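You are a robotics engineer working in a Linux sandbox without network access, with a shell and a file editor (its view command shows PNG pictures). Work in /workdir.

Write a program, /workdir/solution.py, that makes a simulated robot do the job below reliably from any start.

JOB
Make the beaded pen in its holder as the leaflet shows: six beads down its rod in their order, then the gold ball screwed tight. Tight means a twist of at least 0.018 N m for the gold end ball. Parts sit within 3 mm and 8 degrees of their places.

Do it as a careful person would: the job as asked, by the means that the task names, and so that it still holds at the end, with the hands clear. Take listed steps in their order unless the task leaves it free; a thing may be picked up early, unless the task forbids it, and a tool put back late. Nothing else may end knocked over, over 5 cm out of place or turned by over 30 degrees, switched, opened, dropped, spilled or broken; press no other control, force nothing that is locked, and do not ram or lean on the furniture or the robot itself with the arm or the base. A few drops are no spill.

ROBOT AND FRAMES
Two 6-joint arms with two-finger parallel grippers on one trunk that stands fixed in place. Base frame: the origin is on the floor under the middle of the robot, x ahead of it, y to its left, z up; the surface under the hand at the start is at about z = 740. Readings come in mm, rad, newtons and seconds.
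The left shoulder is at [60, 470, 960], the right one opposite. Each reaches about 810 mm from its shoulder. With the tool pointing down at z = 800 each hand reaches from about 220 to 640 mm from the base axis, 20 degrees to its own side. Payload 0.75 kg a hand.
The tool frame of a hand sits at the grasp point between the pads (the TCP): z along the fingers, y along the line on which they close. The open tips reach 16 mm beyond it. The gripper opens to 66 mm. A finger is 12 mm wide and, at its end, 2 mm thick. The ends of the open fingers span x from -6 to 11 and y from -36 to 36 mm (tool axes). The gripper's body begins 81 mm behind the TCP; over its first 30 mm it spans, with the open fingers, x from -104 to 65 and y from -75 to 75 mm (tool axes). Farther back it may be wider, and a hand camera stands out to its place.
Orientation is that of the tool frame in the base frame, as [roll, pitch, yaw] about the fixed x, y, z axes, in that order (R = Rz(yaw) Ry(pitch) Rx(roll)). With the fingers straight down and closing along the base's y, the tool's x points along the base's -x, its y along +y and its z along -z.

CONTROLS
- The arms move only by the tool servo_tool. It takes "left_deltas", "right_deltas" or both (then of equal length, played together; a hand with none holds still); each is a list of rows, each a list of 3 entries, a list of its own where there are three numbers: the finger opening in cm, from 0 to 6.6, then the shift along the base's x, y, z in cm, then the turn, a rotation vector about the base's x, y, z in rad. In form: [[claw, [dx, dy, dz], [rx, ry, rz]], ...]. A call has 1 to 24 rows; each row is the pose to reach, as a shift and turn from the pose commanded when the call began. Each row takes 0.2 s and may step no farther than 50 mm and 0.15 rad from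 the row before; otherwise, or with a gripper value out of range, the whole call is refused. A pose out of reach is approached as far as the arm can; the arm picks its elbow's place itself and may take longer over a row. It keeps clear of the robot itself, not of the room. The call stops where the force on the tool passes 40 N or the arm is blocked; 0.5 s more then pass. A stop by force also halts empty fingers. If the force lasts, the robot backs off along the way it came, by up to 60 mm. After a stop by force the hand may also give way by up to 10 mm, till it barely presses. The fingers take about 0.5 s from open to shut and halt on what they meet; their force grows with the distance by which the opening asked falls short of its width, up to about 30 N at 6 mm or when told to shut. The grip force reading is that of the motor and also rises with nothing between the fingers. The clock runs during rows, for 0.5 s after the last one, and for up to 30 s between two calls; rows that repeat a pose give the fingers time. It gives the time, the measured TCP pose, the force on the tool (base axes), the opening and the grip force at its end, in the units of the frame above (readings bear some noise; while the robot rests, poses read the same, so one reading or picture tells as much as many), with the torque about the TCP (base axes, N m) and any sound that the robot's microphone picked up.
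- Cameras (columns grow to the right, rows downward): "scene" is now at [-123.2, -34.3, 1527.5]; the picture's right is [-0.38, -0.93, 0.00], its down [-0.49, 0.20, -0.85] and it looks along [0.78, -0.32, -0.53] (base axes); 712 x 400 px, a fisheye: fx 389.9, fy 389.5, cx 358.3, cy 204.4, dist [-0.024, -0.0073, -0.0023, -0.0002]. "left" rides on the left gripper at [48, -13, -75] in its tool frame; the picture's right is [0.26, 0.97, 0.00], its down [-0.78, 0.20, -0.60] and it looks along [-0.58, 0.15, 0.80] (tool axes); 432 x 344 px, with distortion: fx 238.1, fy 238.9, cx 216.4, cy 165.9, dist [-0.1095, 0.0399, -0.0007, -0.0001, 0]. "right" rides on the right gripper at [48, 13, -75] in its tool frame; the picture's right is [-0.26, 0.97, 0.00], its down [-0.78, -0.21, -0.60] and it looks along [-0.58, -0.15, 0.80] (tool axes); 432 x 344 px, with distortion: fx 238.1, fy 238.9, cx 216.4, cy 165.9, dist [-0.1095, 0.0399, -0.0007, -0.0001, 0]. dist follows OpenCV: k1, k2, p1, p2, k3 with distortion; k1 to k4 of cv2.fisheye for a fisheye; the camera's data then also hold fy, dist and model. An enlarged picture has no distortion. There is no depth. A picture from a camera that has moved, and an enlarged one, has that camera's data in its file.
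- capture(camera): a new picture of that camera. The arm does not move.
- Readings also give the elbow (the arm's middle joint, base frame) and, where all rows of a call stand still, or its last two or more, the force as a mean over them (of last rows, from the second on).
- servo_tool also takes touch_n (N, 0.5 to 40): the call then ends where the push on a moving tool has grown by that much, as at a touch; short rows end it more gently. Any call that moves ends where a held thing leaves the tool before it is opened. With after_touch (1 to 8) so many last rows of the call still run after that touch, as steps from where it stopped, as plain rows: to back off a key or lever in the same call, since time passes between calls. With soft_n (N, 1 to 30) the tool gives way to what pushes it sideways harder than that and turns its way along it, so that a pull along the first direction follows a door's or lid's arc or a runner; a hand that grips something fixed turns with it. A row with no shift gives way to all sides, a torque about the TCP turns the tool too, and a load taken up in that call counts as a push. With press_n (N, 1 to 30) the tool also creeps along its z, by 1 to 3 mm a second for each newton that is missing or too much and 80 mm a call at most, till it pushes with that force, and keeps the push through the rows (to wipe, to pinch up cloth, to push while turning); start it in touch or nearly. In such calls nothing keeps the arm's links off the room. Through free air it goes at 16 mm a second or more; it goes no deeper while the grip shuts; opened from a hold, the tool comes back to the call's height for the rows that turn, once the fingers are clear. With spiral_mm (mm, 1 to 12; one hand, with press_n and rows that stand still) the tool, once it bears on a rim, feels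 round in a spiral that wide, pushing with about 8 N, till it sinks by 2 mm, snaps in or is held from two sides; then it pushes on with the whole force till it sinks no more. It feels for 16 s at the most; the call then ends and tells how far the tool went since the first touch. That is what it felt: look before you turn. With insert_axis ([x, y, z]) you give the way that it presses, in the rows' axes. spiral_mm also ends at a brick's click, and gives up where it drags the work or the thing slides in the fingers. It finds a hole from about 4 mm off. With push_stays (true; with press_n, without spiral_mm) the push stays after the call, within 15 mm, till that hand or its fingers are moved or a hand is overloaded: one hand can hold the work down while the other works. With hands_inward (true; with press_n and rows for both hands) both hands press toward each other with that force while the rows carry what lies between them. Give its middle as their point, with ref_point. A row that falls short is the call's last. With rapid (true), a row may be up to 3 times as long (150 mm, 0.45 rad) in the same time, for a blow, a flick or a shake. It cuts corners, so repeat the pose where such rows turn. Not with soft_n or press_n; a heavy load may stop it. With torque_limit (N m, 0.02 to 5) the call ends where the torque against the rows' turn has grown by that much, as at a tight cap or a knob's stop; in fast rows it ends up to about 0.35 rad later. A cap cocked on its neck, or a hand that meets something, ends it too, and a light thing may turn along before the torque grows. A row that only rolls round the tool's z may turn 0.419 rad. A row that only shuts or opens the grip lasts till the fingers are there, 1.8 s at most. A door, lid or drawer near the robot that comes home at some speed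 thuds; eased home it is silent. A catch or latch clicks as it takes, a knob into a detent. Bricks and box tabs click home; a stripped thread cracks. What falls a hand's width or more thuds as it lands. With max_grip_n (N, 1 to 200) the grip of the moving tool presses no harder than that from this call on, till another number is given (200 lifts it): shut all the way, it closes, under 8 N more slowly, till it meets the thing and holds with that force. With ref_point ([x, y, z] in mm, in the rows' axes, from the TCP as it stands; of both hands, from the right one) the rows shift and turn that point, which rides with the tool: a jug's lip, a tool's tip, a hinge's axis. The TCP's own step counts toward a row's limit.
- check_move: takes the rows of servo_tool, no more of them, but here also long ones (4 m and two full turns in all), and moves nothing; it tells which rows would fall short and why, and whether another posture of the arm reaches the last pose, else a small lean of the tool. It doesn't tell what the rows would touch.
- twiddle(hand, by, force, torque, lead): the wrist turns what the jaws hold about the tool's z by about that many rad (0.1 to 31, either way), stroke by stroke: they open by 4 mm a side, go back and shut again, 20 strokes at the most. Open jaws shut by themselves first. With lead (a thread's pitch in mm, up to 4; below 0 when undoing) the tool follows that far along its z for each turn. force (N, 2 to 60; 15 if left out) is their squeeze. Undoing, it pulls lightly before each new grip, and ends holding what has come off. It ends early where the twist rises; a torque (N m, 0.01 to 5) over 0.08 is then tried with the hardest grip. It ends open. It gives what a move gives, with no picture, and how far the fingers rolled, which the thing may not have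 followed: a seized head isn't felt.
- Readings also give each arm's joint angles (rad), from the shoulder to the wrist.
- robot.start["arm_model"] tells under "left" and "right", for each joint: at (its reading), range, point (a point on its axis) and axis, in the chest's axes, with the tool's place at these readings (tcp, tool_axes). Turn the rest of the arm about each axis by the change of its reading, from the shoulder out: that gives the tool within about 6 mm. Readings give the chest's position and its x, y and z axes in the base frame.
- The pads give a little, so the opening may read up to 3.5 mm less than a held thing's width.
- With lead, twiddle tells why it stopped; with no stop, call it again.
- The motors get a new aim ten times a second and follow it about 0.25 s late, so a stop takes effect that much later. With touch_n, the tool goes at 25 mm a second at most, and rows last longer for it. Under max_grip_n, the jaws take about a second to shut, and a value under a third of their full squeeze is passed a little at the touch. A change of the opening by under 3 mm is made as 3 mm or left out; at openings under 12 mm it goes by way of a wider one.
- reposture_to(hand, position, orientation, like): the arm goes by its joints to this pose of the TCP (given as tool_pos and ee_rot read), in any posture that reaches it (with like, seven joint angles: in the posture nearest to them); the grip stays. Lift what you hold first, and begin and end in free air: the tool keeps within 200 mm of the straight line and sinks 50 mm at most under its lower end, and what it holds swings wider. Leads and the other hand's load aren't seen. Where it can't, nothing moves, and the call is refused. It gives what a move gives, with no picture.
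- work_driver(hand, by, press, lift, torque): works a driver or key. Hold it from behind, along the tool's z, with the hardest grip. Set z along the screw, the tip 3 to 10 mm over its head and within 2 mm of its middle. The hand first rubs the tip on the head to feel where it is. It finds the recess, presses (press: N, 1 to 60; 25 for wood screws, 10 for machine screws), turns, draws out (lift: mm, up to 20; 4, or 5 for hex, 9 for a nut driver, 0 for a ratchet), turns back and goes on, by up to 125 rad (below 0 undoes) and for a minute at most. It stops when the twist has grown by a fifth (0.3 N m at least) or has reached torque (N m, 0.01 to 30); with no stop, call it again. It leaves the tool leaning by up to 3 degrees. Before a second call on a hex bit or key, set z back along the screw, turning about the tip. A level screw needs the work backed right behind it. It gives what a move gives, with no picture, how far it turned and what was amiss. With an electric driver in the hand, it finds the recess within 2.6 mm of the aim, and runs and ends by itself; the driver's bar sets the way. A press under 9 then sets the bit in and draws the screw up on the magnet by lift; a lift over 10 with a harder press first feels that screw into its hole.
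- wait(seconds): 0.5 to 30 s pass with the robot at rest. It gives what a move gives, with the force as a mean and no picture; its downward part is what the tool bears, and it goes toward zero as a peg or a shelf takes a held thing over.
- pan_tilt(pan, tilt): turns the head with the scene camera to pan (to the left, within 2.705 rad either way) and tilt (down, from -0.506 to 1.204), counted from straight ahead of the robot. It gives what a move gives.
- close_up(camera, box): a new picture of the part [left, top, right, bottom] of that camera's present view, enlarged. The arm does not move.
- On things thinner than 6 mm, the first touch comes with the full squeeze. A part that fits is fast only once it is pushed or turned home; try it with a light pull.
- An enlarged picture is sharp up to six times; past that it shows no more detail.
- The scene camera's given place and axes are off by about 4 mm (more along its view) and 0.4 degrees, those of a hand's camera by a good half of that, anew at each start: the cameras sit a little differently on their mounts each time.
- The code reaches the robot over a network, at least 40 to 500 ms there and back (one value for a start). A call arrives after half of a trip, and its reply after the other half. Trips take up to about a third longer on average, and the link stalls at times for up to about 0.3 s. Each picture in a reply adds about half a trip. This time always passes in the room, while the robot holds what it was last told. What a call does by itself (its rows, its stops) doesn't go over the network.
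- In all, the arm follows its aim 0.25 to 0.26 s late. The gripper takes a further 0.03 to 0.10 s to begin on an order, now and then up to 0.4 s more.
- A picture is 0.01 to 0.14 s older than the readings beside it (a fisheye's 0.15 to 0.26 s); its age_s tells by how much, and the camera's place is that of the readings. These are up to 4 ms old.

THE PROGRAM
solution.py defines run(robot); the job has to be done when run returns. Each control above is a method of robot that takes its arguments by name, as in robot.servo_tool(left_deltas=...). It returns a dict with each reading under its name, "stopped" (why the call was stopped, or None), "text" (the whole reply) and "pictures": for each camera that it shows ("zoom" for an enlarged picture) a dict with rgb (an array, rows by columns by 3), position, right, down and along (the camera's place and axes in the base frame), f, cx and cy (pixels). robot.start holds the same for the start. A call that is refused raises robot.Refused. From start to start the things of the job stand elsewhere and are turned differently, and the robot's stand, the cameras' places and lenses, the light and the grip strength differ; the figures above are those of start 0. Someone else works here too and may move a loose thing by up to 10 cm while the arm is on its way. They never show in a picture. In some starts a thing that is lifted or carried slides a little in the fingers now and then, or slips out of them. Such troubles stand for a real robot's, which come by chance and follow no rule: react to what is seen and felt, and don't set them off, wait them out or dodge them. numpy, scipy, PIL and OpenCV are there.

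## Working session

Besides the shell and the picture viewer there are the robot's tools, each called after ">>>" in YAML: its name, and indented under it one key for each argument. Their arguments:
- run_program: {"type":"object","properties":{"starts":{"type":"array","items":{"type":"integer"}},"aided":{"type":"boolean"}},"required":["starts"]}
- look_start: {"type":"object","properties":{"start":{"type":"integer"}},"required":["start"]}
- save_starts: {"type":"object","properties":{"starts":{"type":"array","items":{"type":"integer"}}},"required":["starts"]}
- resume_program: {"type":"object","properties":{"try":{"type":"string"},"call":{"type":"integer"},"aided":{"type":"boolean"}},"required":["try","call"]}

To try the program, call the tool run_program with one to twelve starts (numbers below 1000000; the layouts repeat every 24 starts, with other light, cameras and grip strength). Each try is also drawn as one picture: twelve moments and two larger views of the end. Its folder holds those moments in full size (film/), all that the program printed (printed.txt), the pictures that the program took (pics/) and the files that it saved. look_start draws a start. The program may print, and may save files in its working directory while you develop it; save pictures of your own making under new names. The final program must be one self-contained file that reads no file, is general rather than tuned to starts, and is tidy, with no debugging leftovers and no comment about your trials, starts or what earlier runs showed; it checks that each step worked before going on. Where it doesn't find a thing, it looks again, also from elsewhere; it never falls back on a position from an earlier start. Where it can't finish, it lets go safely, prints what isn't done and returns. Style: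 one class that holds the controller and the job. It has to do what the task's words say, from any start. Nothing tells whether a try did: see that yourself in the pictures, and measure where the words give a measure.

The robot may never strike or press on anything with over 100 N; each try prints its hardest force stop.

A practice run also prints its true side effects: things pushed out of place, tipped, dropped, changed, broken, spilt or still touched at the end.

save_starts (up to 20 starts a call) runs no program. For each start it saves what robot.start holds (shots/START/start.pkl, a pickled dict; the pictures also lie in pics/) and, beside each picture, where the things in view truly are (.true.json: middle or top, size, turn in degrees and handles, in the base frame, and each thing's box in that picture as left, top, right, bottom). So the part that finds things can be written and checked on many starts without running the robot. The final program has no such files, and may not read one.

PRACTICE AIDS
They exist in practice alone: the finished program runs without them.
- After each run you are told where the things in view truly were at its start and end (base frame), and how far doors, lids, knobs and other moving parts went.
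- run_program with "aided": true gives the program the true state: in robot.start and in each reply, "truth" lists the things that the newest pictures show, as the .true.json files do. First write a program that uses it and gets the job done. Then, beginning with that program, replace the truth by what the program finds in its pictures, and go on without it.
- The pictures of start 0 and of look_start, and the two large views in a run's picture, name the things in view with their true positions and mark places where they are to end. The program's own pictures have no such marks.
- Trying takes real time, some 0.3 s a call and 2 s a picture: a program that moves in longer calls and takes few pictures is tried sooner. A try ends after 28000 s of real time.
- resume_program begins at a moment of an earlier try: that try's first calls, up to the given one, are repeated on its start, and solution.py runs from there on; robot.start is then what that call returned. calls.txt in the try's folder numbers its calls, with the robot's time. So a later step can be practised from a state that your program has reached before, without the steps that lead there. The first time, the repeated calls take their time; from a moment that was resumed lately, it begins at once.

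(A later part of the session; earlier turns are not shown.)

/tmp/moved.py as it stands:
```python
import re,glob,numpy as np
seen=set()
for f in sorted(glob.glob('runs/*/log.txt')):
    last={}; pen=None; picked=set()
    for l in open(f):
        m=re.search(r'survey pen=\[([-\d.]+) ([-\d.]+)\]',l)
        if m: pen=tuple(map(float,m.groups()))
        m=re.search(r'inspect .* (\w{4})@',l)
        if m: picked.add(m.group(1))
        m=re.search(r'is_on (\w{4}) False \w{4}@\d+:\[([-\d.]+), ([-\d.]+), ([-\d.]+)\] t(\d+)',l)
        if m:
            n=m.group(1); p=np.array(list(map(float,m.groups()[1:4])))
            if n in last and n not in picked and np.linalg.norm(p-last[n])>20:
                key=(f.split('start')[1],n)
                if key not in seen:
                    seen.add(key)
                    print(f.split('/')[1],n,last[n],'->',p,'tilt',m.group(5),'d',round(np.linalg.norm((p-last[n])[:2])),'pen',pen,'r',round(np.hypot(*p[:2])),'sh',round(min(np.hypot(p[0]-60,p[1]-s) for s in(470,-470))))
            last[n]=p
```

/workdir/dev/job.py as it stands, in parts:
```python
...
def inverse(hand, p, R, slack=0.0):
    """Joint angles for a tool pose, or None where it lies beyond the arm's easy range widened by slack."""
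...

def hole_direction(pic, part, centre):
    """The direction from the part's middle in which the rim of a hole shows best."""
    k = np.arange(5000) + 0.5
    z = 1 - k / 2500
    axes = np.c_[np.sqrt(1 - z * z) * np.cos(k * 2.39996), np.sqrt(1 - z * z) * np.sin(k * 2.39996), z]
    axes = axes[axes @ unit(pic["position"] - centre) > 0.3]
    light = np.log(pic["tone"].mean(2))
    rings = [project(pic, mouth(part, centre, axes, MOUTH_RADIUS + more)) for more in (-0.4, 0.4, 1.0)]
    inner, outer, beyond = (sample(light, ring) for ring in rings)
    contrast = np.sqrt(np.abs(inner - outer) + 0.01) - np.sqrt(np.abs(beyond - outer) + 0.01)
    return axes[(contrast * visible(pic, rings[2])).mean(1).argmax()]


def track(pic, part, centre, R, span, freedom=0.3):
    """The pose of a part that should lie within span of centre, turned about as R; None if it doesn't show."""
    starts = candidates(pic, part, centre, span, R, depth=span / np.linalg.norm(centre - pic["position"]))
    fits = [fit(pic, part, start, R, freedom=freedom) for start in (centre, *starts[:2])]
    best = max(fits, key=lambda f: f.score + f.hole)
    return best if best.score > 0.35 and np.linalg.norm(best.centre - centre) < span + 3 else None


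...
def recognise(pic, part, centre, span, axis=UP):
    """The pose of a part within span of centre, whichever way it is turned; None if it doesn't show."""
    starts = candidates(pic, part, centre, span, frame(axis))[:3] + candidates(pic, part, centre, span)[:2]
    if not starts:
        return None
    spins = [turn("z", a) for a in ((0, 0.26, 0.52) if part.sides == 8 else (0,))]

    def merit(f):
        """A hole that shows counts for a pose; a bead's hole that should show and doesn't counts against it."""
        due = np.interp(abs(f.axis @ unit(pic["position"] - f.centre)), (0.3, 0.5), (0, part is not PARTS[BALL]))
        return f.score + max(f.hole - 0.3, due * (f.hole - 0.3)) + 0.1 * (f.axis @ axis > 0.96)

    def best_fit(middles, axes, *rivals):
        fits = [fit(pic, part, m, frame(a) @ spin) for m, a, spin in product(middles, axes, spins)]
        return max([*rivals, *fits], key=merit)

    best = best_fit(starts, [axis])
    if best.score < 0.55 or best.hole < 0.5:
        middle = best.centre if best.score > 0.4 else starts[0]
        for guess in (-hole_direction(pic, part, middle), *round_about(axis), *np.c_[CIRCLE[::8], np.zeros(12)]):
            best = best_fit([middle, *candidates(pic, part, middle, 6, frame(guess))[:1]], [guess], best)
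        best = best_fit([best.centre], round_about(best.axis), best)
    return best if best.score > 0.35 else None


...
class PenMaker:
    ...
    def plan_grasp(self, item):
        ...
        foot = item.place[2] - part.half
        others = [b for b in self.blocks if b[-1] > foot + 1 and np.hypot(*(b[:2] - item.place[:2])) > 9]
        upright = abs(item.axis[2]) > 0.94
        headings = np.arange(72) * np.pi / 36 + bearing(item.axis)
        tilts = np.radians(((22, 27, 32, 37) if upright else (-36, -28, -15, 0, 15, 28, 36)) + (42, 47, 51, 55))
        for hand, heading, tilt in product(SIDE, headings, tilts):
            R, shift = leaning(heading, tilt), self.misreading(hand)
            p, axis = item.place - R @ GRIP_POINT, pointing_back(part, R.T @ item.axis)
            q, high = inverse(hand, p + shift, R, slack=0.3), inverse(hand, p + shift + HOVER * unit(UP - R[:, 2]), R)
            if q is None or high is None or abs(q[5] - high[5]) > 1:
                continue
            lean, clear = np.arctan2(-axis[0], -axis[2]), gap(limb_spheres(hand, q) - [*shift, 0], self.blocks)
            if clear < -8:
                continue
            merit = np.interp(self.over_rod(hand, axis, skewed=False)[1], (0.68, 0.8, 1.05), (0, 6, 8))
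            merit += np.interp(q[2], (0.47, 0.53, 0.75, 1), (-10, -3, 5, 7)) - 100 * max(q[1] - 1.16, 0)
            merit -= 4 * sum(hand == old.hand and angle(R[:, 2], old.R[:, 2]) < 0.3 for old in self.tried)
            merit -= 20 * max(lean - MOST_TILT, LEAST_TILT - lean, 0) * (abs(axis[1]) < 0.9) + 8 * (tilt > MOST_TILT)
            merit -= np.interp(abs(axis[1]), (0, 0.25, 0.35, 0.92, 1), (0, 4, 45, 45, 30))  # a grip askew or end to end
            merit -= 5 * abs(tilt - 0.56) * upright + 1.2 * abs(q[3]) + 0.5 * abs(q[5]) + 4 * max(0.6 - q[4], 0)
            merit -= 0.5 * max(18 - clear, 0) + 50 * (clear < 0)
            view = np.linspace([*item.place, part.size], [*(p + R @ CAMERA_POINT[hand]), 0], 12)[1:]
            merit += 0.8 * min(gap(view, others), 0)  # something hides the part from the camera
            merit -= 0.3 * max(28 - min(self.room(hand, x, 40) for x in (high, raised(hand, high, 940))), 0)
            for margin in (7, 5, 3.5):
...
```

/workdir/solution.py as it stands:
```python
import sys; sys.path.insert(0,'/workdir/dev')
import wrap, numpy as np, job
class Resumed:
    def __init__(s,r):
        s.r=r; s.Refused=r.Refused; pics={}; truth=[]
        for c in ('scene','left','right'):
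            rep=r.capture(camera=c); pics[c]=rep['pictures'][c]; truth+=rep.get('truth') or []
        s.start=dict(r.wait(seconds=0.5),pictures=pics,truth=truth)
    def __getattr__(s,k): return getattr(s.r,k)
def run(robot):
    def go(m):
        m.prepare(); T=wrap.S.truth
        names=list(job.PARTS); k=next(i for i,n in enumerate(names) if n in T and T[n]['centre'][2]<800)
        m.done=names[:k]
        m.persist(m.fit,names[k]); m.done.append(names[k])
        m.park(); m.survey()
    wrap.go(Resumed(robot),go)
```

View /tmp/m.png

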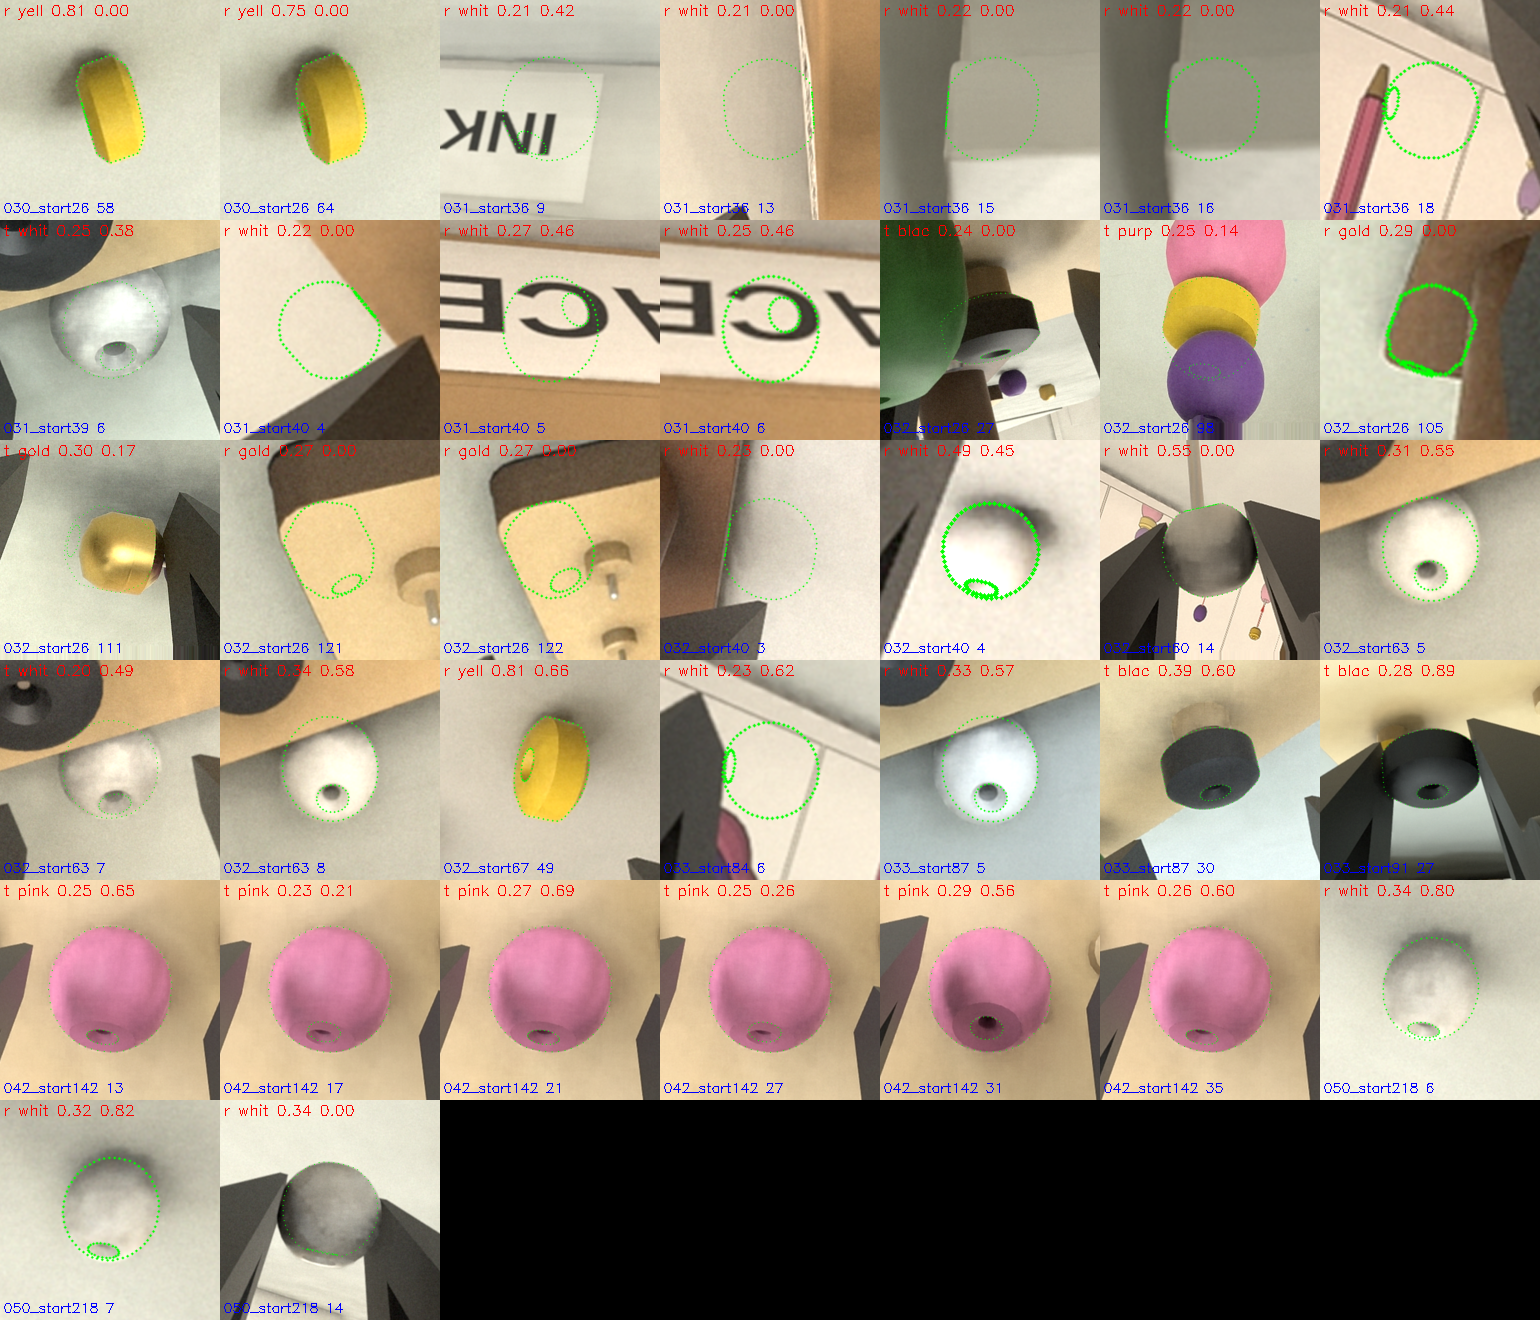

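```bash
cd /workdir && python3 - <<'E'
def sub(path,a,b):
    s=open(path).read(); assert s.count(a)==1,(a,s.count(a)); open(path,'w').write(s.replace(a,b))
H,V,J='dev/parts/1_head.py','dev/parts/2_vision.py','dev/parts/3_job.py'
sub(V,'''def hole_direction(''','''def convincing(seen):
    """Whether a fit is good enough to go by; a clear hole makes up for a faint silhouette."""
    return seen.score + 0.25 * max(seen.hole - 0.45, 0) > 0.35


def hole_direction(''')
sub(V,"return best if best.score > 0.35 and np","return best if convincing(best) and np")
sub(V,"return best if best.score > 0.35 else None","return best if convincing(best) else None")
sub(J,"q, high = inverse(hand, p + shift, R, slack=0.3),","q, high = inverse(hand, p + shift, R, slack=0.9),")
sub(J,'''            merit -= 4 * sum(hand == old.hand''','''            merit -= 40 * (inverse(hand, p + shift, R, slack=0.3) is None)  # at the very edge of the arm's range
            merit -= 4 * sum(hand == old.hand''')
E
sh dev/build.sh; awk 'length>120' dev/job.py; cd dev && OMP_NUM_THREADS=1 python3 moved.py job 12 | cut -c1-130| grep -v "t42\|t37" ; cd ..; sed -n '/def plan_grasp/,/def hover/p' dev/job.py
```

```text
1164 cases 269 far
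24 s
no plan 18 body<0 0 body<8 4 fore<0 0 fore<8 0 q1>1.17 35
2 0 [640.  24. 748.] pen [525.0, 10.0] sh 732 l h-50 t55 q1=1.20 q2=0.86 gaps=[ 11. 113.   6.]
2 0 [652.  47. 748.] pen [525.0, 10.0] sh 728 l h-35 t47 q1=1.20 q2=0.78 gaps=[14. 92. 19.]
2 3 [674.  34. 751.] pen [525.0, 10.0] sh 753 None
2 3 [682.  30. 751.] pen [525.0, 10.0] sh 762 None
2 3 [690.  66. 751.] pen [525.0, 10.0] sh 748 None
2 3 [628.  18. 751.] pen [525.0, 10.0] sh 726 l h-55 t55 q1=1.19 q2=0.88 gaps=[ 12. 107.   9.]
2 3 [671.  41. 751.] pen [525.0, 10.0] sh 747 None
2 3 [669.  45. 751.] pen [525.0, 10.0] sh 742 None
2 3 [648.  11. 751.] pen [525.0, 10.0] sh 745 None
3 3 [671.  54. 751.] pen [525.0, 60.0] sh 740 None
3 3 [655.  52. 751.] pen [525.0, 60.0] sh 727 l h-50 t51 q1=1.20 q2=0.81 gaps=[ 6. 81. 16.]
3 3 [663.  52. 751.] pen [525.0, 60.0] sh 733 l h-45 t51 q1=1.21 q2=0.78 gaps=[ 7. 71. 16.]
3 3 [583.  38. 751.] pen [525.0, 60.0] sh 678 r h55 t51 q1=1.19 q2=0.83 gaps=[ 33. 120.  16.]
4 5 [627.  18. 748.] pen [475.0, -40.0] sh 725 l h-35 t47 q1=1.19 q2=0.81 gaps=[ 43. 106.  19.]
6 1 [629.   7. 747.] pen [475.0, -40.0] sh 733 None
7 1 [609.  -1. 747.] pen [475.0, -140.0] sh 722 l h-40 t47 q1=1.17 q2=0.84 gaps=[113. 204.  18.]
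7 1 [641.  36. 747.] pen [475.0, -140.0] sh 725 l h-35 t47 q1=1.19 q2=0.81 gaps=[150. 232.  18.]
10 1 [663.  51. 747.] pen [475.0, 10.0] sh 734 None
12 0 [668. -54. 748.] pen [475.0, -40.0] sh 737 None
12 0 [623. -18. 748.] pen [475.0, -40.0] sh 722 r h50 t47 q1=1.18 q2=0.81 gaps=[20. 75. 19.]
12 0 [659. -58. 748.] pen [475.0, -40.0] sh 727 r h35 t47 q1=1.19 q2=0.79 gaps=[52. 89. 19.]
12 0 [656. -49. 748.] pen [475.0, -40.0] sh 730 r h45 t51 q1=1.20 q2=0.82 gaps=[ 49. 109.  13.]
12 0 [674. -86. 748.] pen [475.0, -40.0] sh 724 r h30 t47 q1=1.18 q2=0.83 gaps=[ 71. 107.  19.]
13 5 [673.  61. 748.] pen [475.0, -40.0] sh 737 None
13 5 [652.  44. 748.] pen [475.0, -40.0] sh 729 l h-45 t51 q1=1.19 q2=0.84 gaps=[ 92. 167.  13.]
13 5 [650.  35. 748.] pen [475.0, -40.0] sh 734 l h-45 t51 q1=1.21 q2=0.79 gaps=[ 83. 157.  13.]
13 5 [667.  20. 748.] pen [475.0, -40.0] sh 756 None
14 6 [586.  64. 748.] pen [525.0, 110.0] sh 664 l h-85 t55 q1=1.19 q2=0.89 gaps=[ 2. 91.  6.]
17 0 [682. -95. 748.] pen [475.0, 60.0] sh 726 r h30 t47 q1=1.19 q2=0.80 gaps=[146. 212.  19.]
17 0 [649. -43. 748.] pen [475.0, 60.0] sh 728 r h35 t47 q1=1.20 q2=0.79 gaps=[ 91. 165.  19.]
17 3 [626.   1. 751.] pen [475.0, 60.0] sh 735 None
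17 3 [665.  53. 751.] pen [475.0, 60.0] sh 735 None
18 1 [650.  23. 747.] pen [475.0, 10.0] sh 740 None
18 1 [694.  18. 747.] pen [475.0, 10.0] sh 778 None
18 1 [648.  34. 747.] pen [475.0, 10.0] sh 732 l h-45 t51 q1=1.21 q2=0.80 gaps=[ 48. 117.  12.]
20 5 [689. 111. 748.] pen [475.0, -40.0] sh 724 l h-20 t47 q1=1.19 q2=0.80 gaps=[136. 175.  19.]
23 3 [674.  37. 751.] pen [475.0, -40.0] sh 751 None
23 3 [679.  31. 751.] pen [475.0, -40.0] sh 759 None
23 5 [633. -20. 748.] pen [475.0, -40.0] sh 729 r h25 t55 q1=1.19 q2=0.88 gaps=[ 4. 11.  6.]
23 5 [632. -28. 748.] pen [475.0, -40.0] sh 723 r h50 t47 q1=1.19 q2=0.79 gaps=[29. 79. 19.]
    def plan_grasp(self, item):
        """The hand, tool axes and opening that have the most room round the part and suit what comes next."""
        part, plans = item.part, []
        foot = item.place[2] - part.half
        others = [b for b in self.blocks if b[-1] > foot + 1 and np.hypot(*(b[:2] - item.place[:2])) > 9]
        upright = abs(item.axis[2]) > 0.94
        headings = np.arange(72) * np.pi / 36 + bearing(item.axis)
        tilts = np.radians(((22, 27, 32, 37) if upright else (-36, -28, -15, 0, 15, 28, 36)) + (42, 47, 51, 55))
        for hand, heading, tilt in product(SIDE, headings, tilts):
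            R, shift = leaning(heading, tilt), self.misreading(hand)
            p, axis = item.place - R @ GRIP_POINT, pointing_back(part, R.T @ item.axis)
            q, high = inverse(hand, p + shift, R, slack=0.9), inverse(hand, p + shift + HOVER * unit(UP - R[:, 2]), R)
            if q is None or high is None or abs(q[5] - high[5]) > 1:
                continue
            lean, clear = np.arctan2(-axis[0], -axis[2]), gap(limb_spheres(hand, q) - [*shift, 0], self.blocks)
            if clear < -8:
                continue
            merit = np.interp(self.over_rod(hand, axis, skewed=False)[1], (0.68, 0.8, 1.05), (0, 6, 8))
            merit += np.interp(q[2], (0.47, 0.53, 0.75, 1), (-10, -3, 5, 7)) - 100 * max(q[1] - 1.16, 0)
            merit -= 40 * (inverse(hand, p + shift, R, slack=0.3) is None)  # at the very edge of the arm's range
            merit -= 4 * sum(hand == old.hand and angle(R[:, 2], old.R[:, 2]) < 0.3 for old in self.tried)
            merit -= 20 * max(lean - MOST_TILT, LEAST_TILT - lean, 0) * (abs(axis[1]) < 0.9) + 8 * (tilt > MOST_TILT)
            merit -= np.interp(abs(axis[1]), (0, 0.25, 0.35, 0.92, 1), (0, 4, 45, 45, 30))  # a grip askew or end to end
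            merit -= 5 * abs(tilt - 0.56) * upright + 1.2 * abs(q[3]) + 0.5 * abs(q[5]) + 4 * max(0.6 - q[4], 0)
            merit -= 0.5 * max(18 - clear, 0) + 50 * (clear < 0)
            view = np.linspace([*item.place, part.size], [*(p + R @ CAMERA_POINT[hand]), 0], 12)[1:]
            merit += 0.8 * min(gap(view, others), 0)  # something hides the part from the camera
            merit -= 0.3 * max(28 - min(self.room(hand, x, 40) for x in (high, raised(hand, high, 940))), 0)
            for margin in (7, 5, 3.5):
                opening = 2 * (part.radius + margin)
                free = min(gap(placed(finger_spheres(opening), p, R), others), 7)
                plans.append(Record(hand=hand, R=R, opening=opening,
                                    merit=merit + free + 2 * min(free - 2, 0) + 0.6 * margin))
        if not plans:
            self.misses.append(item.place)
            raise RuntimeError(f"the {item.name} is out of reach")
        return max(plans, key=lambda plan: plan.merit)

    def hover(self, part, place, axis, R, opening):
```

```bash
cd /workdir && cp dev/job.py solution.py && cp dev/job.py dev/job_051.py && python3 -m pyflakes solution.py; python3 -c "import ast;ast.parse(open('solution.py').read())"; awk 'length>120' solution.py
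```

```text
python3.13: No module named pyflakes
```

>>> run_program:
  starts: [228,229,230,231,232,233,234,235,236,237,238,239]

```text
start 228: the program ran to its end; ended at 923 s after 684 calls; force stops 0; side effects: none; picture: runs/051_start228/film.png
truly, at the start (base frame, mm): white round bead middle [587.0, -88.0, 748.0], turned -125.0 degrees; teal faceted bead middle [407.0, 269.0, 747.0], turned -144.0 degrees; black flat bead middle [475.0, -222.0, 763.0], turned -112.0 degrees; pink ribbed bead middle [490.0, 28.0, 751.0], turned 138.0 degrees; yellow flat bead middle [434.0, -176.0, 763.0], turned -112.0 degrees; purple round bead middle [297.0, 32.0, 760.0], turned -121.0 degrees; gold end ball middle [407.0, -82.0, 748.0], turned 76.0 degrees; blue faceted bead middle [395.0, 107.0, 765.0], turned -105.0 degrees; pink pen blank middle [475.0, -40.0, 829.0], turned -90.0 degrees; bead board middle [361.0, 88.0, 752.0], turned -105.0 degrees; red round bead middle [393.0, -276.0, 766.0], turned -112.0 degrees; green ribbed bead middle [455.0, -272.0, 769.0], turned -112.0 degrees; bead board middle [439.0, -237.0, 752.0], turned -112.0 degrees
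truly, at the end (base frame, mm): white round bead middle [475.0, -40.0, 825.0], turned -134.0 degrees; teal faceted bead middle [475.0, -40.0, 841.0], turned -11.0 degrees; black flat bead middle [475.0, -40.0, 854.0], turned -11.0 degrees; pink ribbed bead middle [475.0, -40.0, 869.0], turned 145.0 degrees; yellow flat bead middle [475.0, -40.0, 885.0], turned 80.0 degrees; purple round bead middle [475.0, -40.0, 898.0], turned 158.0 degrees; gold end ball middle [475.0, -40.0, 915.0], turned 29.0 degrees; white supply box middle [550.0, 460.0, 767.0], turned -87.0 degrees; brown supply box middle [560.0, -540.0, 767.0], turned -94.0 degrees; bead board middle [437.0, -238.0, 752.0], turned -112.0 degrees
Setback: the part is no longer where it was seen
The pen is finished.

start 229: the program ran to its end; ended at 777 s after 697 calls; force stops 0; side effects: none; picture: runs/051_start229/film.png
truly, at the start (base frame, mm): white round bead middle [457.0, -306.0, 760.0], turned -10.0 degrees; teal faceted bead middle [429.0, -65.0, 747.0], turned -138.0 degrees; black flat bead middle [504.0, -215.0, 763.0], turned -118.0 degrees; pink ribbed bead middle [418.0, 294.0, 751.0], turned 171.0 degrees; yellow flat bead middle [467.0, -165.0, 763.0], turned -118.0 degrees; purple round bead middle [596.0, 76.0, 748.0], turned -74.0 degrees; gold end ball middle [358.0, 135.0, 748.0], turned 71.0 degrees; pink pen blank middle [475.0, -40.0, 829.0], turned -90.0 degrees; bead board middle [475.0, 145.0, 752.0], turned -90.0 degrees; blue faceted bead middle [503.0, 172.0, 765.0], turned -90.0 degrees; red round bead middle [416.0, -261.0, 766.0], turned -118.0 degrees; green ribbed bead middle [479.0, -263.0, 769.0], turned -118.0 degrees; bead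 board middle [466.0, -226.0, 752.0], turned -118.0 degrees; brown supply box middle [560.0, -540.0, 767.0], turned -94.0 degrees; leaflet middle [725.0, -67.0, 873.0], turned -91.0 degrees
truly, at the end (base frame, mm): teal faceted bead middle [475.0, -40.0, 841.0], turned -96.0 degrees; pink ribbed bead middle [475.0, -41.0, 869.0], turned -22.0 degrees; yellow flat bead middle [475.0, -40.0, 885.0], turned 145.0 degrees; purple round bead middle [475.0, -40.0, 898.0], turned -88.0 degrees; gold end ball middle [475.0, -40.0, 915.0], turned 20.0 degrees; white supply box middle [550.0, 460.0, 767.0], turned -87.0 degrees; brown supply box middle [560.0, -540.0, 767.0], turned -94.0 degrees; bead board middle [466.0, -225.0, 752.0], turned -118.0 degrees; blue faceted bead middle [503.0, 172.0, 765.0], turned -90.0 degrees
The pen is finished.

start 230: the program ran to its end; ended at 1245 s after 924 calls; force stops 0; side effects: none; picture: runs/051_start230/film.png
truly, at the start (base frame, mm): white round bead middle [410.0, 124.0, 748.0], turned 125.0 degrees; teal faceted bead middle [538.0, 146.0, 752.0], turned -180.0 degrees; pink ribbed bead middle [405.0, 175.0, 751.0], turned 64.0 degrees; gold end ball middle [573.0, 146.0, 748.0], turned -121.0 degrees; pink pen blank middle [525.0, 110.0, 829.0], turned -90.0 degrees; bead board middle [525.0, 295.0, 752.0], turned -90.0 degrees; blue faceted bead middle [553.0, 322.0, 765.0], turned -90.0 degrees
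truly, at the end (base frame, mm): white round bead middle [525.0, 110.0, 825.0], turned 12.0 degrees; teal faceted bead middle [525.0, 110.0, 841.0], turned -103.0 degrees; black flat bead middle [525.0, 110.0, 854.0], turned -123.0 degrees; pink ribbed bead middle [525.0, 110.0, 869.0], turned -66.0 degrees; yellow flat bead middle [525.0, 110.0, 885.0], turned 65.0 degrees; purple round bead middle [525.0, 110.0, 898.0], turned 45.0 degrees; gold end ball middle [525.0, 110.0, 915.0], turned -118.0 degrees; blue faceted bead middle [553.0, 322.0, 765.0], turned -90.0 degrees; brown supply box middle [610.0, -390.0, 767.0], turned -94.0 degrees; bead board middle [525.0, 295.0, 752.0], turned -90.0 degrees; white supply box middle [600.0, 610.0, 767.0], turned -87.0 degrees
Setback: the part has turned in the fingers
Setback: the part has turned in the fingers
Setback: the part has turned in the fingers
The pen is finished.

start 231: the program ran to its end; ended at 977 s after 667 calls; force stops 0; side effects: none; picture: runs/051_start231/film.png
truly, at the start (base frame, mm): white round bead middle [577.0, -146.0, 748.0], turned 84.0 degrees; teal faceted bead middle [497.0, 371.0, 747.0], turned -122.0 degrees; black flat bead middle [543.0, -145.0, 763.0], turned -97.0 degrees; pink ribbed bead middle [563.0, 228.0, 751.0], turned -125.0 degrees; yellow flat bead middle [491.0, -112.0, 763.0], turned -97.0 degrees; purple round bead middle [581.0, 48.0, 748.0], turned 109.0 degrees; gold end ball middle [406.0, -17.0, 748.0], turned 141.0 degrees; pink pen blank middle [475.0, 60.0, 829.0], turned -90.0 degrees; red round bead middle [478.0, -219.0, 766.0], turned -97.0 degrees; bead board middle [475.0, 245.0, 752.0], turned -90.0 degrees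; green ribbed bead middle [537.0, -199.0, 769.0], turned -97.0 degrees; bead board middle [512.0, -169.0, 752.0], turned -97.0 degrees; leaflet middle [722.0, 149.0, 873.0], turned -85.0 degrees
truly, at the end (base frame, mm): teal faceted bead middle [475.0, 60.0, 841.0], turned 41.0 degrees; black flat bead middle [475.0, 60.0, 854.0], turned -20.0 degrees; pink ribbed bead middle [475.0, 60.0, 869.0], turned -147.0 degrees; yellow flat bead middle [475.0, 60.0, 885.0], turned -43.0 degrees; purple round bead middle [475.0, 60.0, 898.0], turned 112.0 degrees; gold end ball middle [475.0, 60.0, 915.0], turned 106.0 degrees; brown supply box middle [560.0, -440.0, 767.0], turned -94.0 degrees; white supply box middle [550.0, 560.0, 767.0], turned -87.0 degrees; red round bead middle [471.0, -221.0, 766.0], turned -97.0 degrees; bead board middle [475.0, 245.0, 752.0], turned -90.0 degrees
The pen is finished.

start 232: the program ran to its end; ended at 854 s after 645 calls; force stops 0; side effects: none; picture: runs/051_start232/film.png
truly, at the start (base frame, mm): white round bead middle [545.0, 170.0, 748.0], turned 117.0 degrees; teal faceted bead middle [541.0, 236.0, 747.0], turned 178.0 degrees; black flat bead middle [422.0, -17.0, 763.0], turned -118.0 degrees; pink ribbed bead middle [448.0, 485.0, 751.0], turned -117.0 degrees; yellow flat bead middle [386.0, 33.0, 763.0], turned -118.0 degrees; purple round bead middle [605.0, 441.0, 749.0], turned -104.0 degrees; gold end ball middle [442.0, 102.0, 748.0], turned 89.0 degrees; red round bead middle [335.0, -62.0, 766.0], turned -118.0 degrees; green ribbed bead middle [397.0, -65.0, 769.0], turned -118.0 degrees; bead board middle [385.0, -28.0, 752.0], turned -118.0 degrees; pink pen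 blank middle [475.0, 160.0, 829.0], turned -90.0 degrees; brown supply box middle [560.0, -340.0, 767.0], turned -94.0 degrees; bead board middle [521.0, 345.0, 752.0], turned -110.0 degrees; blue faceted bead middle [557.0, 361.0, 765.0], turned -110.0 degrees
truly, at the end (base frame, mm): white round bead middle [475.0, 159.0, 825.0], turned -171.0 degrees; teal faceted bead middle [475.0, 159.0, 841.0], turned -153.0 degrees; black flat bead middle [475.0, 160.0, 854.0], turned -102.0 degrees; pink ribbed bead middle [475.0, 159.0, 869.0], turned 37.0 degrees; yellow flat bead middle [475.0, 159.0, 885.0], turned -110.0 degrees; purple round bead middle [475.0, 159.0, 898.0], turned 89.0 degrees; gold end ball middle [475.0, 160.0, 915.0], turned -55.0 degrees; blue faceted bead middle [557.0, 361.0, 765.0], turned -110.0 degrees; brown supply box middle [560.0, -340.0, 767.0], turned -94.0 degrees; bead board middle [521.0, 345.0, 752.0], turned -110.0 degrees; pink pen blank middle [475.0, 160.0, 829.0], turned -93.0 degrees
The pen is finished.

start 233: the program ran to its end; ended at 720 s after 677 calls; force stops 0; side effects: none; picture: runs/051_start233/film.png
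truly, at the start (base frame, mm): white round bead middle [590.0, -112.0, 748.0], turned 110.0 degrees; teal faceted bead middle [381.0, -47.0, 747.0], turned -34.0 degrees; black flat bead middle [494.0, -65.0, 763.0], turned -90.0 degrees; pink ribbed bead middle [599.0, 81.0, 751.0], turned 49.0 degrees; yellow flat bead middle [438.0, -39.0, 763.0], turned -90.0 degrees; purple round bead middle [487.0, 217.0, 748.0], turned 156.0 degrees; gold end ball middle [551.0, 126.0, 748.0], turned 9.0 degrees; red round bead middle [439.0, -147.0, 766.0], turned -90.0 degrees; green ribbed bead middle [495.0, -119.0, 769.0], turned -90.0 degrees; bead board middle [467.0, -92.0, 752.0], turned -90.0 degrees; pink pen blank middle [475.0, 60.0, 829.0], turned -90.0 degrees; bead board middle [549.0, 259.0, 752.0], turned -84.0 degrees; blue faceted bead middle [574.0, 289.0, 765.0], turned -84.0 degrees
truly, at the end (base frame, mm): teal faceted bead middle [475.0, 60.0, 841.0], turned -40.0 degrees; black flat bead middle [475.0, 60.0, 854.0], turned -29.0 degrees; pink ribbed bead middle [475.0, 60.0, 869.0], turned 46.0 degrees; yellow flat bead middle [475.0, 60.0, 885.0], turned -166.0 degrees; purple round bead middle [475.0, 60.0, 898.0], turned 71.0 degrees; gold end ball middle [475.0, 60.0, 915.0], turned -39.0 degrees; brown supply box middle [560.0, -440.0, 767.0], turned -94.0 degrees; blue faceted bead middle [574.0, 289.0, 765.0], turned -84.0 degrees; white supply box middle [550.0, 560.0, 767.0], turned -87.0 degrees; bead board middle [549.0, 259.0, 752.0], turned -84.0 degrees
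The pen is finished.

start 234: the program ran to its end; ended at 991 s after 726 calls; force stops 0; side effects: none; picture: runs/051_start234/film.png
truly, at the start (base frame, mm): white round bead middle [555.0, -116.0, 748.0], turned 170.0 degrees; teal faceted bead middle [601.0, 1.0, 747.0], turned 83.0 degrees; black flat bead middle [478.0, -194.0, 763.0], turned -87.0 degrees; pink ribbed bead middle [381.0, 173.0, 751.0], turned -123.0 degrees; yellow flat bead middle [420.0, -170.0, 763.0], turned -87.0 degrees; purple round bead middle [534.0, 274.0, 760.0], turned 149.0 degrees; gold end ball middle [567.0, 200.0, 748.0], turned 10.0 degrees; bead board middle [479.0, 206.0, 752.0], turned -98.0 degrees; blue faceted bead middle [510.0, 229.0, 765.0], turned -98.0 degrees; red round bead middle [426.0, -278.0, 766.0], turned -87.0 degrees; green ribbed bead middle [480.0, -248.0, 769.0], turned -87.0 degrees; bead board middle [451.0, -223.0, 752.0], turned -87.0 degrees
truly, at the end (base frame, mm): teal faceted bead middle [475.0, 11.0, 841.0], turned 79.0 degrees; black flat bead middle [475.0, 11.0, 854.0], turned 34.0 degrees; pink ribbed bead middle [475.0, 11.0, 869.0], turned 74.0 degrees; yellow flat bead middle [475.0, 11.0, 885.0], turned 89.0 degrees; purple round bead middle [475.0, 11.0, 898.0], turned -134.0 degrees; gold end ball middle [474.0, 11.0, 915.0], turned -62.0 degrees; brown supply box middle [560.0, -490.0, 767.0], turned -94.0 degrees; white supply box middle [550.0, 510.0, 767.0], turned -87.0 degrees; blue faceted bead middle [510.0, 229.0, 765.0], turned -98.0 degrees; bead board middle [449.0, -224.0, 752.0], turned -87.0 degrees; bead board middle [479.0, 206.0, 752.0], turned -98.0 degrees
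The pen is finished.

start 235: the program ran to its end; ended at 975 s after 674 calls; force stops 0; side effects: none; picture: runs/051_start235/film.png
truly, at the start (base frame, mm): white round bead middle [408.0, -31.0, 748.0], turned -99.0 degrees; teal faceted bead middle [426.0, 26.0, 747.0], turned 132.0 degrees; black flat bead middle [395.0, -184.0, 763.0], turned -67.0 degrees; pink ribbed bead middle [375.0, 176.0, 751.0], turned -136.0 degrees; yellow flat bead middle [333.0, -181.0, 763.0], turned -67.0 degrees; purple round bead middle [602.0, -159.0, 748.0], turned 8.0 degrees; gold end ball middle [486.0, 291.0, 748.0], turned 154.0 degrees; bead board middle [475.0, 145.0, 752.0], turned -90.0 degrees; blue faceted bead middle [503.0, 172.0, 765.0], turned -90.0 degrees; pink pen blank middle [475.0, -40.0, 829.0], turned -90.0 degrees; green ribbed bead middle [416.0, -234.0, 769.0], turned -67.0 degrees; red round bead middle [375.0, -281.0, 766.0], turned -67.0 degrees; bead board middle [380.0, -220.0, 752.0], turned -67.0 degrees
truly, at the end (base frame, mm): white round bead middle [475.0, -40.0, 825.0], turned -26.0 degrees; teal faceted bead middle [475.0, -40.0, 841.0], turned 168.0 degrees; pink ribbed bead middle [475.0, -40.0, 869.0], turned 51.0 degrees; yellow flat bead middle [475.0, -40.0, 885.0], turned 113.0 degrees; purple round bead middle [475.0, -40.0, 898.0], turned 17.0 degrees; gold end ball middle [475.0, -40.0, 915.0], turned -55.0 degrees; white supply box middle [550.0, 460.0, 767.0], turned -87.0 degrees; brown supply box middle [560.0, -540.0, 767.0], turned -94.0 degrees; green ribbed bead middle [415.0, -233.0, 769.0], turned -66.0 degrees; blue faceted bead middle [503.0, 172.0, 765.0], turned -90.0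 degrees; bead board middle [379.0, -220.0, 752.0], turned -66.0 degrees
Setback: the part is no longer where it was seen
The pen is finished.

start 236: the program ran to its end; ended at 892 s after 690 calls; force stops 0; side effects: none; picture: runs/051_start236/film.png
truly, at the start (base frame, mm): white round bead middle [358.0, 33.0, 748.0], turned -145.0 degrees; teal faceted bead middle [569.0, 26.0, 747.0], turned 49.0 degrees; black flat bead middle [493.0, -178.0, 763.0], turned -81.0 degrees; pink ribbed bead middle [365.0, -42.0, 751.0], turned 146.0 degrees; yellow flat bead middle [434.0, -160.0, 763.0], turned -81.0 degrees; purple round bead middle [597.0, 134.0, 748.0], turned 23.0 degrees; gold end ball middle [423.0, 157.0, 760.0], turned 16.0 degrees; pink pen blank middle [475.0, -40.0, 829.0], turned -90.0 degrees; bead board middle [446.0, 122.0, 752.0], turned -87.0 degrees; blue faceted bead middle [473.0, 150.0, 765.0], turned -87.0 degrees; red round bead middle [451.0, -267.0, 766.0], turned -81.0 degrees; bead board middle [470.0, -209.0, 752.0], turned -81.0 degrees; green ribbed bead middle [502.0, -232.0, 769.0], turned -81.0 degrees
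truly, at the end (base frame, mm): white round bead middle [475.0, -40.0, 825.0], turned -162.0 degrees; teal faceted bead middle [475.0, -40.0, 841.0], turned 18.0 degrees; black flat bead middle [475.0, -40.0, 854.0], turned -70.0 degrees; pink ribbed bead middle [476.0, -40.0, 869.0], turned 155.0 degrees; yellow flat bead middle [476.0, -40.0, 885.0], turned 146.0 degrees; purple round bead middle [476.0, -40.0, 898.0], turned -6.0 degrees; gold end ball middle [475.0, -40.0, 915.0], turned -161.0 degrees; white supply box middle [550.0, 460.0, 767.0], turned -87.0 degrees; brown supply box middle [560.0, -540.0, 767.0], turned -94.0 degrees; bead board middle [469.0, -209.0, 752.0], turned -81.0 degrees
The pen is finished.

start 237: the program ran to its end; ended at 865 s after 736 calls; force stops 0; side effects: none; picture: runs/051_start237/film.png
truly, at the start (base frame, mm): white round bead middle [560.0, -84.0, 760.0], turned -128.0 degrees; teal faceted bead middle [486.0, 116.0, 750.0], turned 78.0 degrees; black flat bead middle [538.0, -134.0, 763.0], turned -99.0 degrees; pink ribbed bead middle [607.0, 201.0, 751.0], turned -109.0 degrees; yellow flat bead middle [487.0, -98.0, 763.0], turned -99.0 degrees; purple round bead middle [369.0, 209.0, 748.0], turned 168.0 degrees; gold end ball middle [362.0, 7.0, 748.0], turned 145.0 degrees; red round bead middle [470.0, -205.0, 766.0], turned -99.0 degrees; pink pen blank middle [475.0, 60.0, 829.0], turned -90.0 degrees; green ribbed bead middle [530.0, -187.0, 769.0], turned -99.0 degrees; bead board middle [506.0, -156.0, 752.0], turned -99.0 degrees; bead board middle [463.0, 251.0, 752.0], turned -82.0 degrees; blue faceted bead middle [487.0, 281.0, 765.0], turned -82.0 degrees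; brown supply box middle [560.0, -440.0, 767.0], turned -94.0 degrees
truly, at the end (base frame, mm): teal faceted bead middle [475.0, 59.0, 841.0], turned -60.0 degrees; black flat bead middle [475.0, 60.0, 854.0], turned -16.0 degrees; pink ribbed bead middle [475.0, 60.0, 869.0], turned -134.0 degrees; yellow flat bead middle [475.0, 60.0, 885.0], turned -18.0 degrees; purple round bead middle [475.0, 60.0, 898.0], turned -41.0 degrees; gold end ball middle [475.0, 60.0, 915.0], turned 100.0 degrees; brown supply box middle [560.0, -440.0, 767.0], turned -94.0 degrees; blue faceted bead middle [487.0, 281.0, 765.0], turned -82.0 degrees; white supply box middle [550.0, 560.0, 767.0], turned -87.0 degrees; bead board middle [463.0, 251.0, 752.0], turned -82.0 degrees
Setback: the left arm stopped short: stopped in row 4 (left hand): the held thing left the tool; the commanded pose is now the measured one
The pen is finished.

start 238: the program ran to its end; ended at 1188 s after 792 calls; force stops 0; side effects: none; picture: runs/051_start238/film.png
truly, at the start (base frame, mm): teal faceted bead middle [400.0, 269.0, 747.0], turned 73.0 degrees; black flat bead middle [478.0, -219.0, 763.0], turned -104.0 degrees; pink ribbed bead middle [495.0, 113.0, 770.0], turned 137.0 degrees; yellow flat bead middle [431.0, -179.0, 763.0], turned -104.0 degrees; gold end ball middle [513.0, -80.0, 748.0], turned -61.0 degrees; pink pen blank middle [475.0, -40.0, 829.0], turned -90.0 degrees; red round bead middle [404.0, -284.0, 766.0], turned -104.0 degrees; green ribbed bead middle [465.0, -271.0, 769.0], turned -104.0 degrees; bead board middle [444.0, -238.0, 752.0], turned -104.0 degrees; bead board middle [512.0, 166.0, 752.0], turned -79.0 degrees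; blue faceted bead middle [534.0, 198.0, 765.0], turned -79.0 degrees; brown supply box middle [560.0, -540.0, 767.0], turned -94.0 degrees
truly, at the end (base frame, mm): teal faceted bead middle [475.0, -40.0, 841.0], turned 22.0 degrees; black flat bead middle [475.0, -40.0, 854.0], turned 157.0 degrees; pink ribbed bead middle [475.0, -40.0, 869.0], turned -30.0 degrees; yellow flat bead middle [475.0, -40.0, 885.0], turned 121.0 degrees; purple round bead middle [475.0, -40.0, 898.0], turned 18.0 degrees; gold end ball middle [475.0, -40.0, 915.0], turned 157.0 degrees; white supply box middle [550.0, 460.0, 767.0], turned -87.0 degrees; brown supply box middle [560.0, -540.0, 767.0], turned -94.0 degrees; bead board middle [443.0, -238.0, 752.0], turned -104.0 degrees; blue faceted bead middle [549.0, 192.0, 765.0], turned -80.0 degrees
Setback: the left arm stopped short: stopped in row 13 (left hand): the held thing left the tool; the commanded pose is now the measured one
Setback: the left arm stopped short: stopped in row 6 (left hand): the held thing left the tool; the commanded pose is now the measured one
Setback: the part was jammed on a peg
The pen is finished.

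start 239: the program ran to its end; ended at 839 s after 697 calls; force stops 0; side effects: none; picture: runs/051_start239/film.png
truly, at the start (base frame, mm): white round bead middle [418.0, 14.0, 748.0], turned 87.0 degrees; teal faceted bead middle [367.0, -221.0, 747.0], turned 151.0 degrees; black flat bead middle [583.0, -177.0, 763.0], turned -70.0 degrees; pink ribbed bead middle [581.0, 47.0, 751.0], turned 78.0 degrees; yellow flat bead middle [521.0, -170.0, 763.0], turned -70.0 degrees; purple round bead middle [565.0, -42.0, 748.0], turned 119.0 degrees; gold end ball middle [413.0, 278.0, 748.0], turned -102.0 degrees; pink pen blank middle [475.0, -40.0, 829.0], turned -90.0 degrees; blue faceted bead middle [475.0, 191.0, 765.0], turned -61.0 degrees; bead board middle [464.0, 154.0, 752.0], turned -61.0 degrees; red round bead middle [558.0, -272.0, 766.0], turned -70.0 degrees; bead board middle [566.0, -212.0, 752.0], turned -70.0 degrees; green ribbed bead middle [602.0, -227.0, 769.0], turned -70.0 degrees
truly, at the end (base frame, mm): white round bead middle [475.0, -40.0, 825.0], turned 81.0 degrees; pink ribbed bead middle [475.0, -40.0, 869.0], turned 68.0 degrees; yellow flat bead middle [475.0, -40.0, 885.0], turned -49.0 degrees; purple round bead middle [476.0, -40.0, 898.0], turned 80.0 degrees; gold end ball middle [475.0, -40.0, 915.0], turned 81.0 degrees; white supply box middle [550.0, 460.0, 767.0], turned -87.0 degrees; brown supply box middle [560.0, -540.0, 767.0], turned -94.0 degrees; green ribbed bead middle [598.0, -228.0, 769.0], turned -68.0 degrees; blue faceted bead middle [475.0, 191.0, 765.0], turned -61.0 degrees; bead board middle [562.0, -213.0, 752.0], turned -68.0 degrees
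Setback: the right arm stopped short: stopped in row 7 (right hand): the held thing left the tool; the commanded pose is now the measured one
The pen is finished.
```

```bash
cd /workdir; ls runs/051_start238/film | head -20; for s in 237 238 239; do echo == $s; grep -n -B3 -A2 "reposture" runs/051_start$s/calls.txt | cut -c1-150 | tail -n +9 | head -24; done
```

```text
00_0s.png
01_37s.png
02_91s.png
03_130s.png
04_190s.png
05_271s.png
06_427s.png
07_598s.png
08_737s.png
09_864s.png
10_1064s.png
11_1188s.png
== 237
9-9 8.9 s servo_tool
--
685-685 809.7 s servo_tool
686-686 812.5 s servo_tool
687-687 813.5 s servo_tool
688:688 814.4 s reposture_to
689-689 814.5 s close_up
690-690 814.6 s close_up
== 238
9-9 10.6 s servo_tool
--
96-96 162.8 s servo_tool
97-97 167.3 s servo_tool
98-98 168.6 s servo_tool
99:99 169.7 s reposture_to
100-100 170.0 s close_up
101-101 170.6 s close_up
--
117-117 202.5 s servo_tool
118-118 207.3 s servo_tool
119-119 208.6 s servo_tool
120:120 209.8 s reposture_to
121-121 210.1 s close_up
122-122 210.7 s close_up
== 239
9-9 9.5 s servo_tool
--
133-133 179.1 s servo_tool
134-134 181.8 s servo_tool
135-135 182.9 s servo_tool
136:136 183.8 s reposture_to
137-137 184.0 s close_up
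138-138 184.3 s close_up
```

View /workdir/runs/051_start238/film.png

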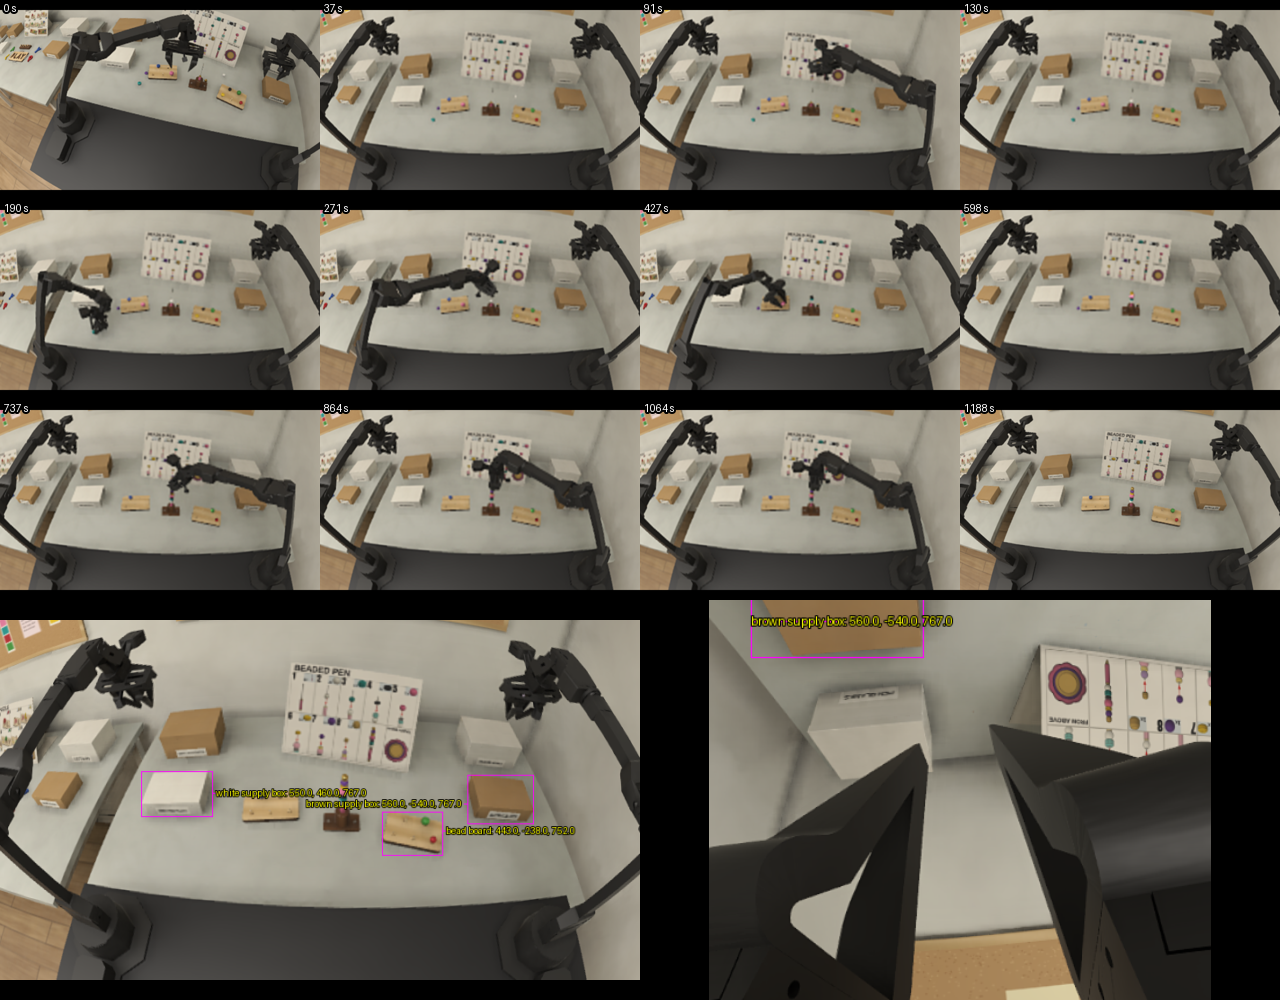

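```bash
cd /workdir && sed -n 84,97p runs/051_start238/calls.txt | tr '\n' ';'; echo; sed -n 108,118p runs/051_start238/calls.txt| tr '\n' ';'; echo; sed -n 120,134p runs/051_start239/calls.txt| tr '\n' ';'; echo; ls runs/051_start238/pics | grep -v json | sed -n 1,12p | tr '\n' ' '; ls runs/051_start238/pics | wc -l
```

```text
84 143.7 s servo_tool;85 144.1 s close_up;86 148.6 s servo_tool;87 148.9 s close_up;88 150.9 s servo_tool;89 151.2 s close_up;90 153.1 s servo_tool;91 155.0 s servo_tool;92 156.5 s servo_tool;93 156.8 s close_up;94 160.5 s servo_tool;95 161.5 s servo_tool;96 162.8 s servo_tool;97 167.3 s servo_tool;
108 190.2 s servo_tool;109 191.5 s servo_tool;110 191.9 s close_up;111 193.8 s servo_tool;112 195.5 s servo_tool;113 197.0 s servo_tool;114 197.4 s close_up;115 200.2 s servo_tool;116 201.3 s servo_tool;117 202.5 s servo_tool;118 207.3 s servo_tool;
120 167.8 s servo_tool;121 167.9 s close_up;122 169.7 s servo_tool;123 169.9 s close_up;124 171.3 s servo_tool;125 171.5 s close_up;126 172.9 s servo_tool;127 173.0 s close_up;128 174.4 s servo_tool;129 174.6 s close_up;130 174.9 s close_up;131 177.2 s servo_tool;132 178.0 s servo_tool;133 179.1 s servo_tool;134 181.8 s servo_tool;
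000_left.png 000_right.png 000_scene.png 004_zoom.png 007_zoom.png 011_zoom.png 014_zoom.png 016_scene.png 017_zoom.png 018_zoom.png 019_zoom.png 020_zoom.png 520
```

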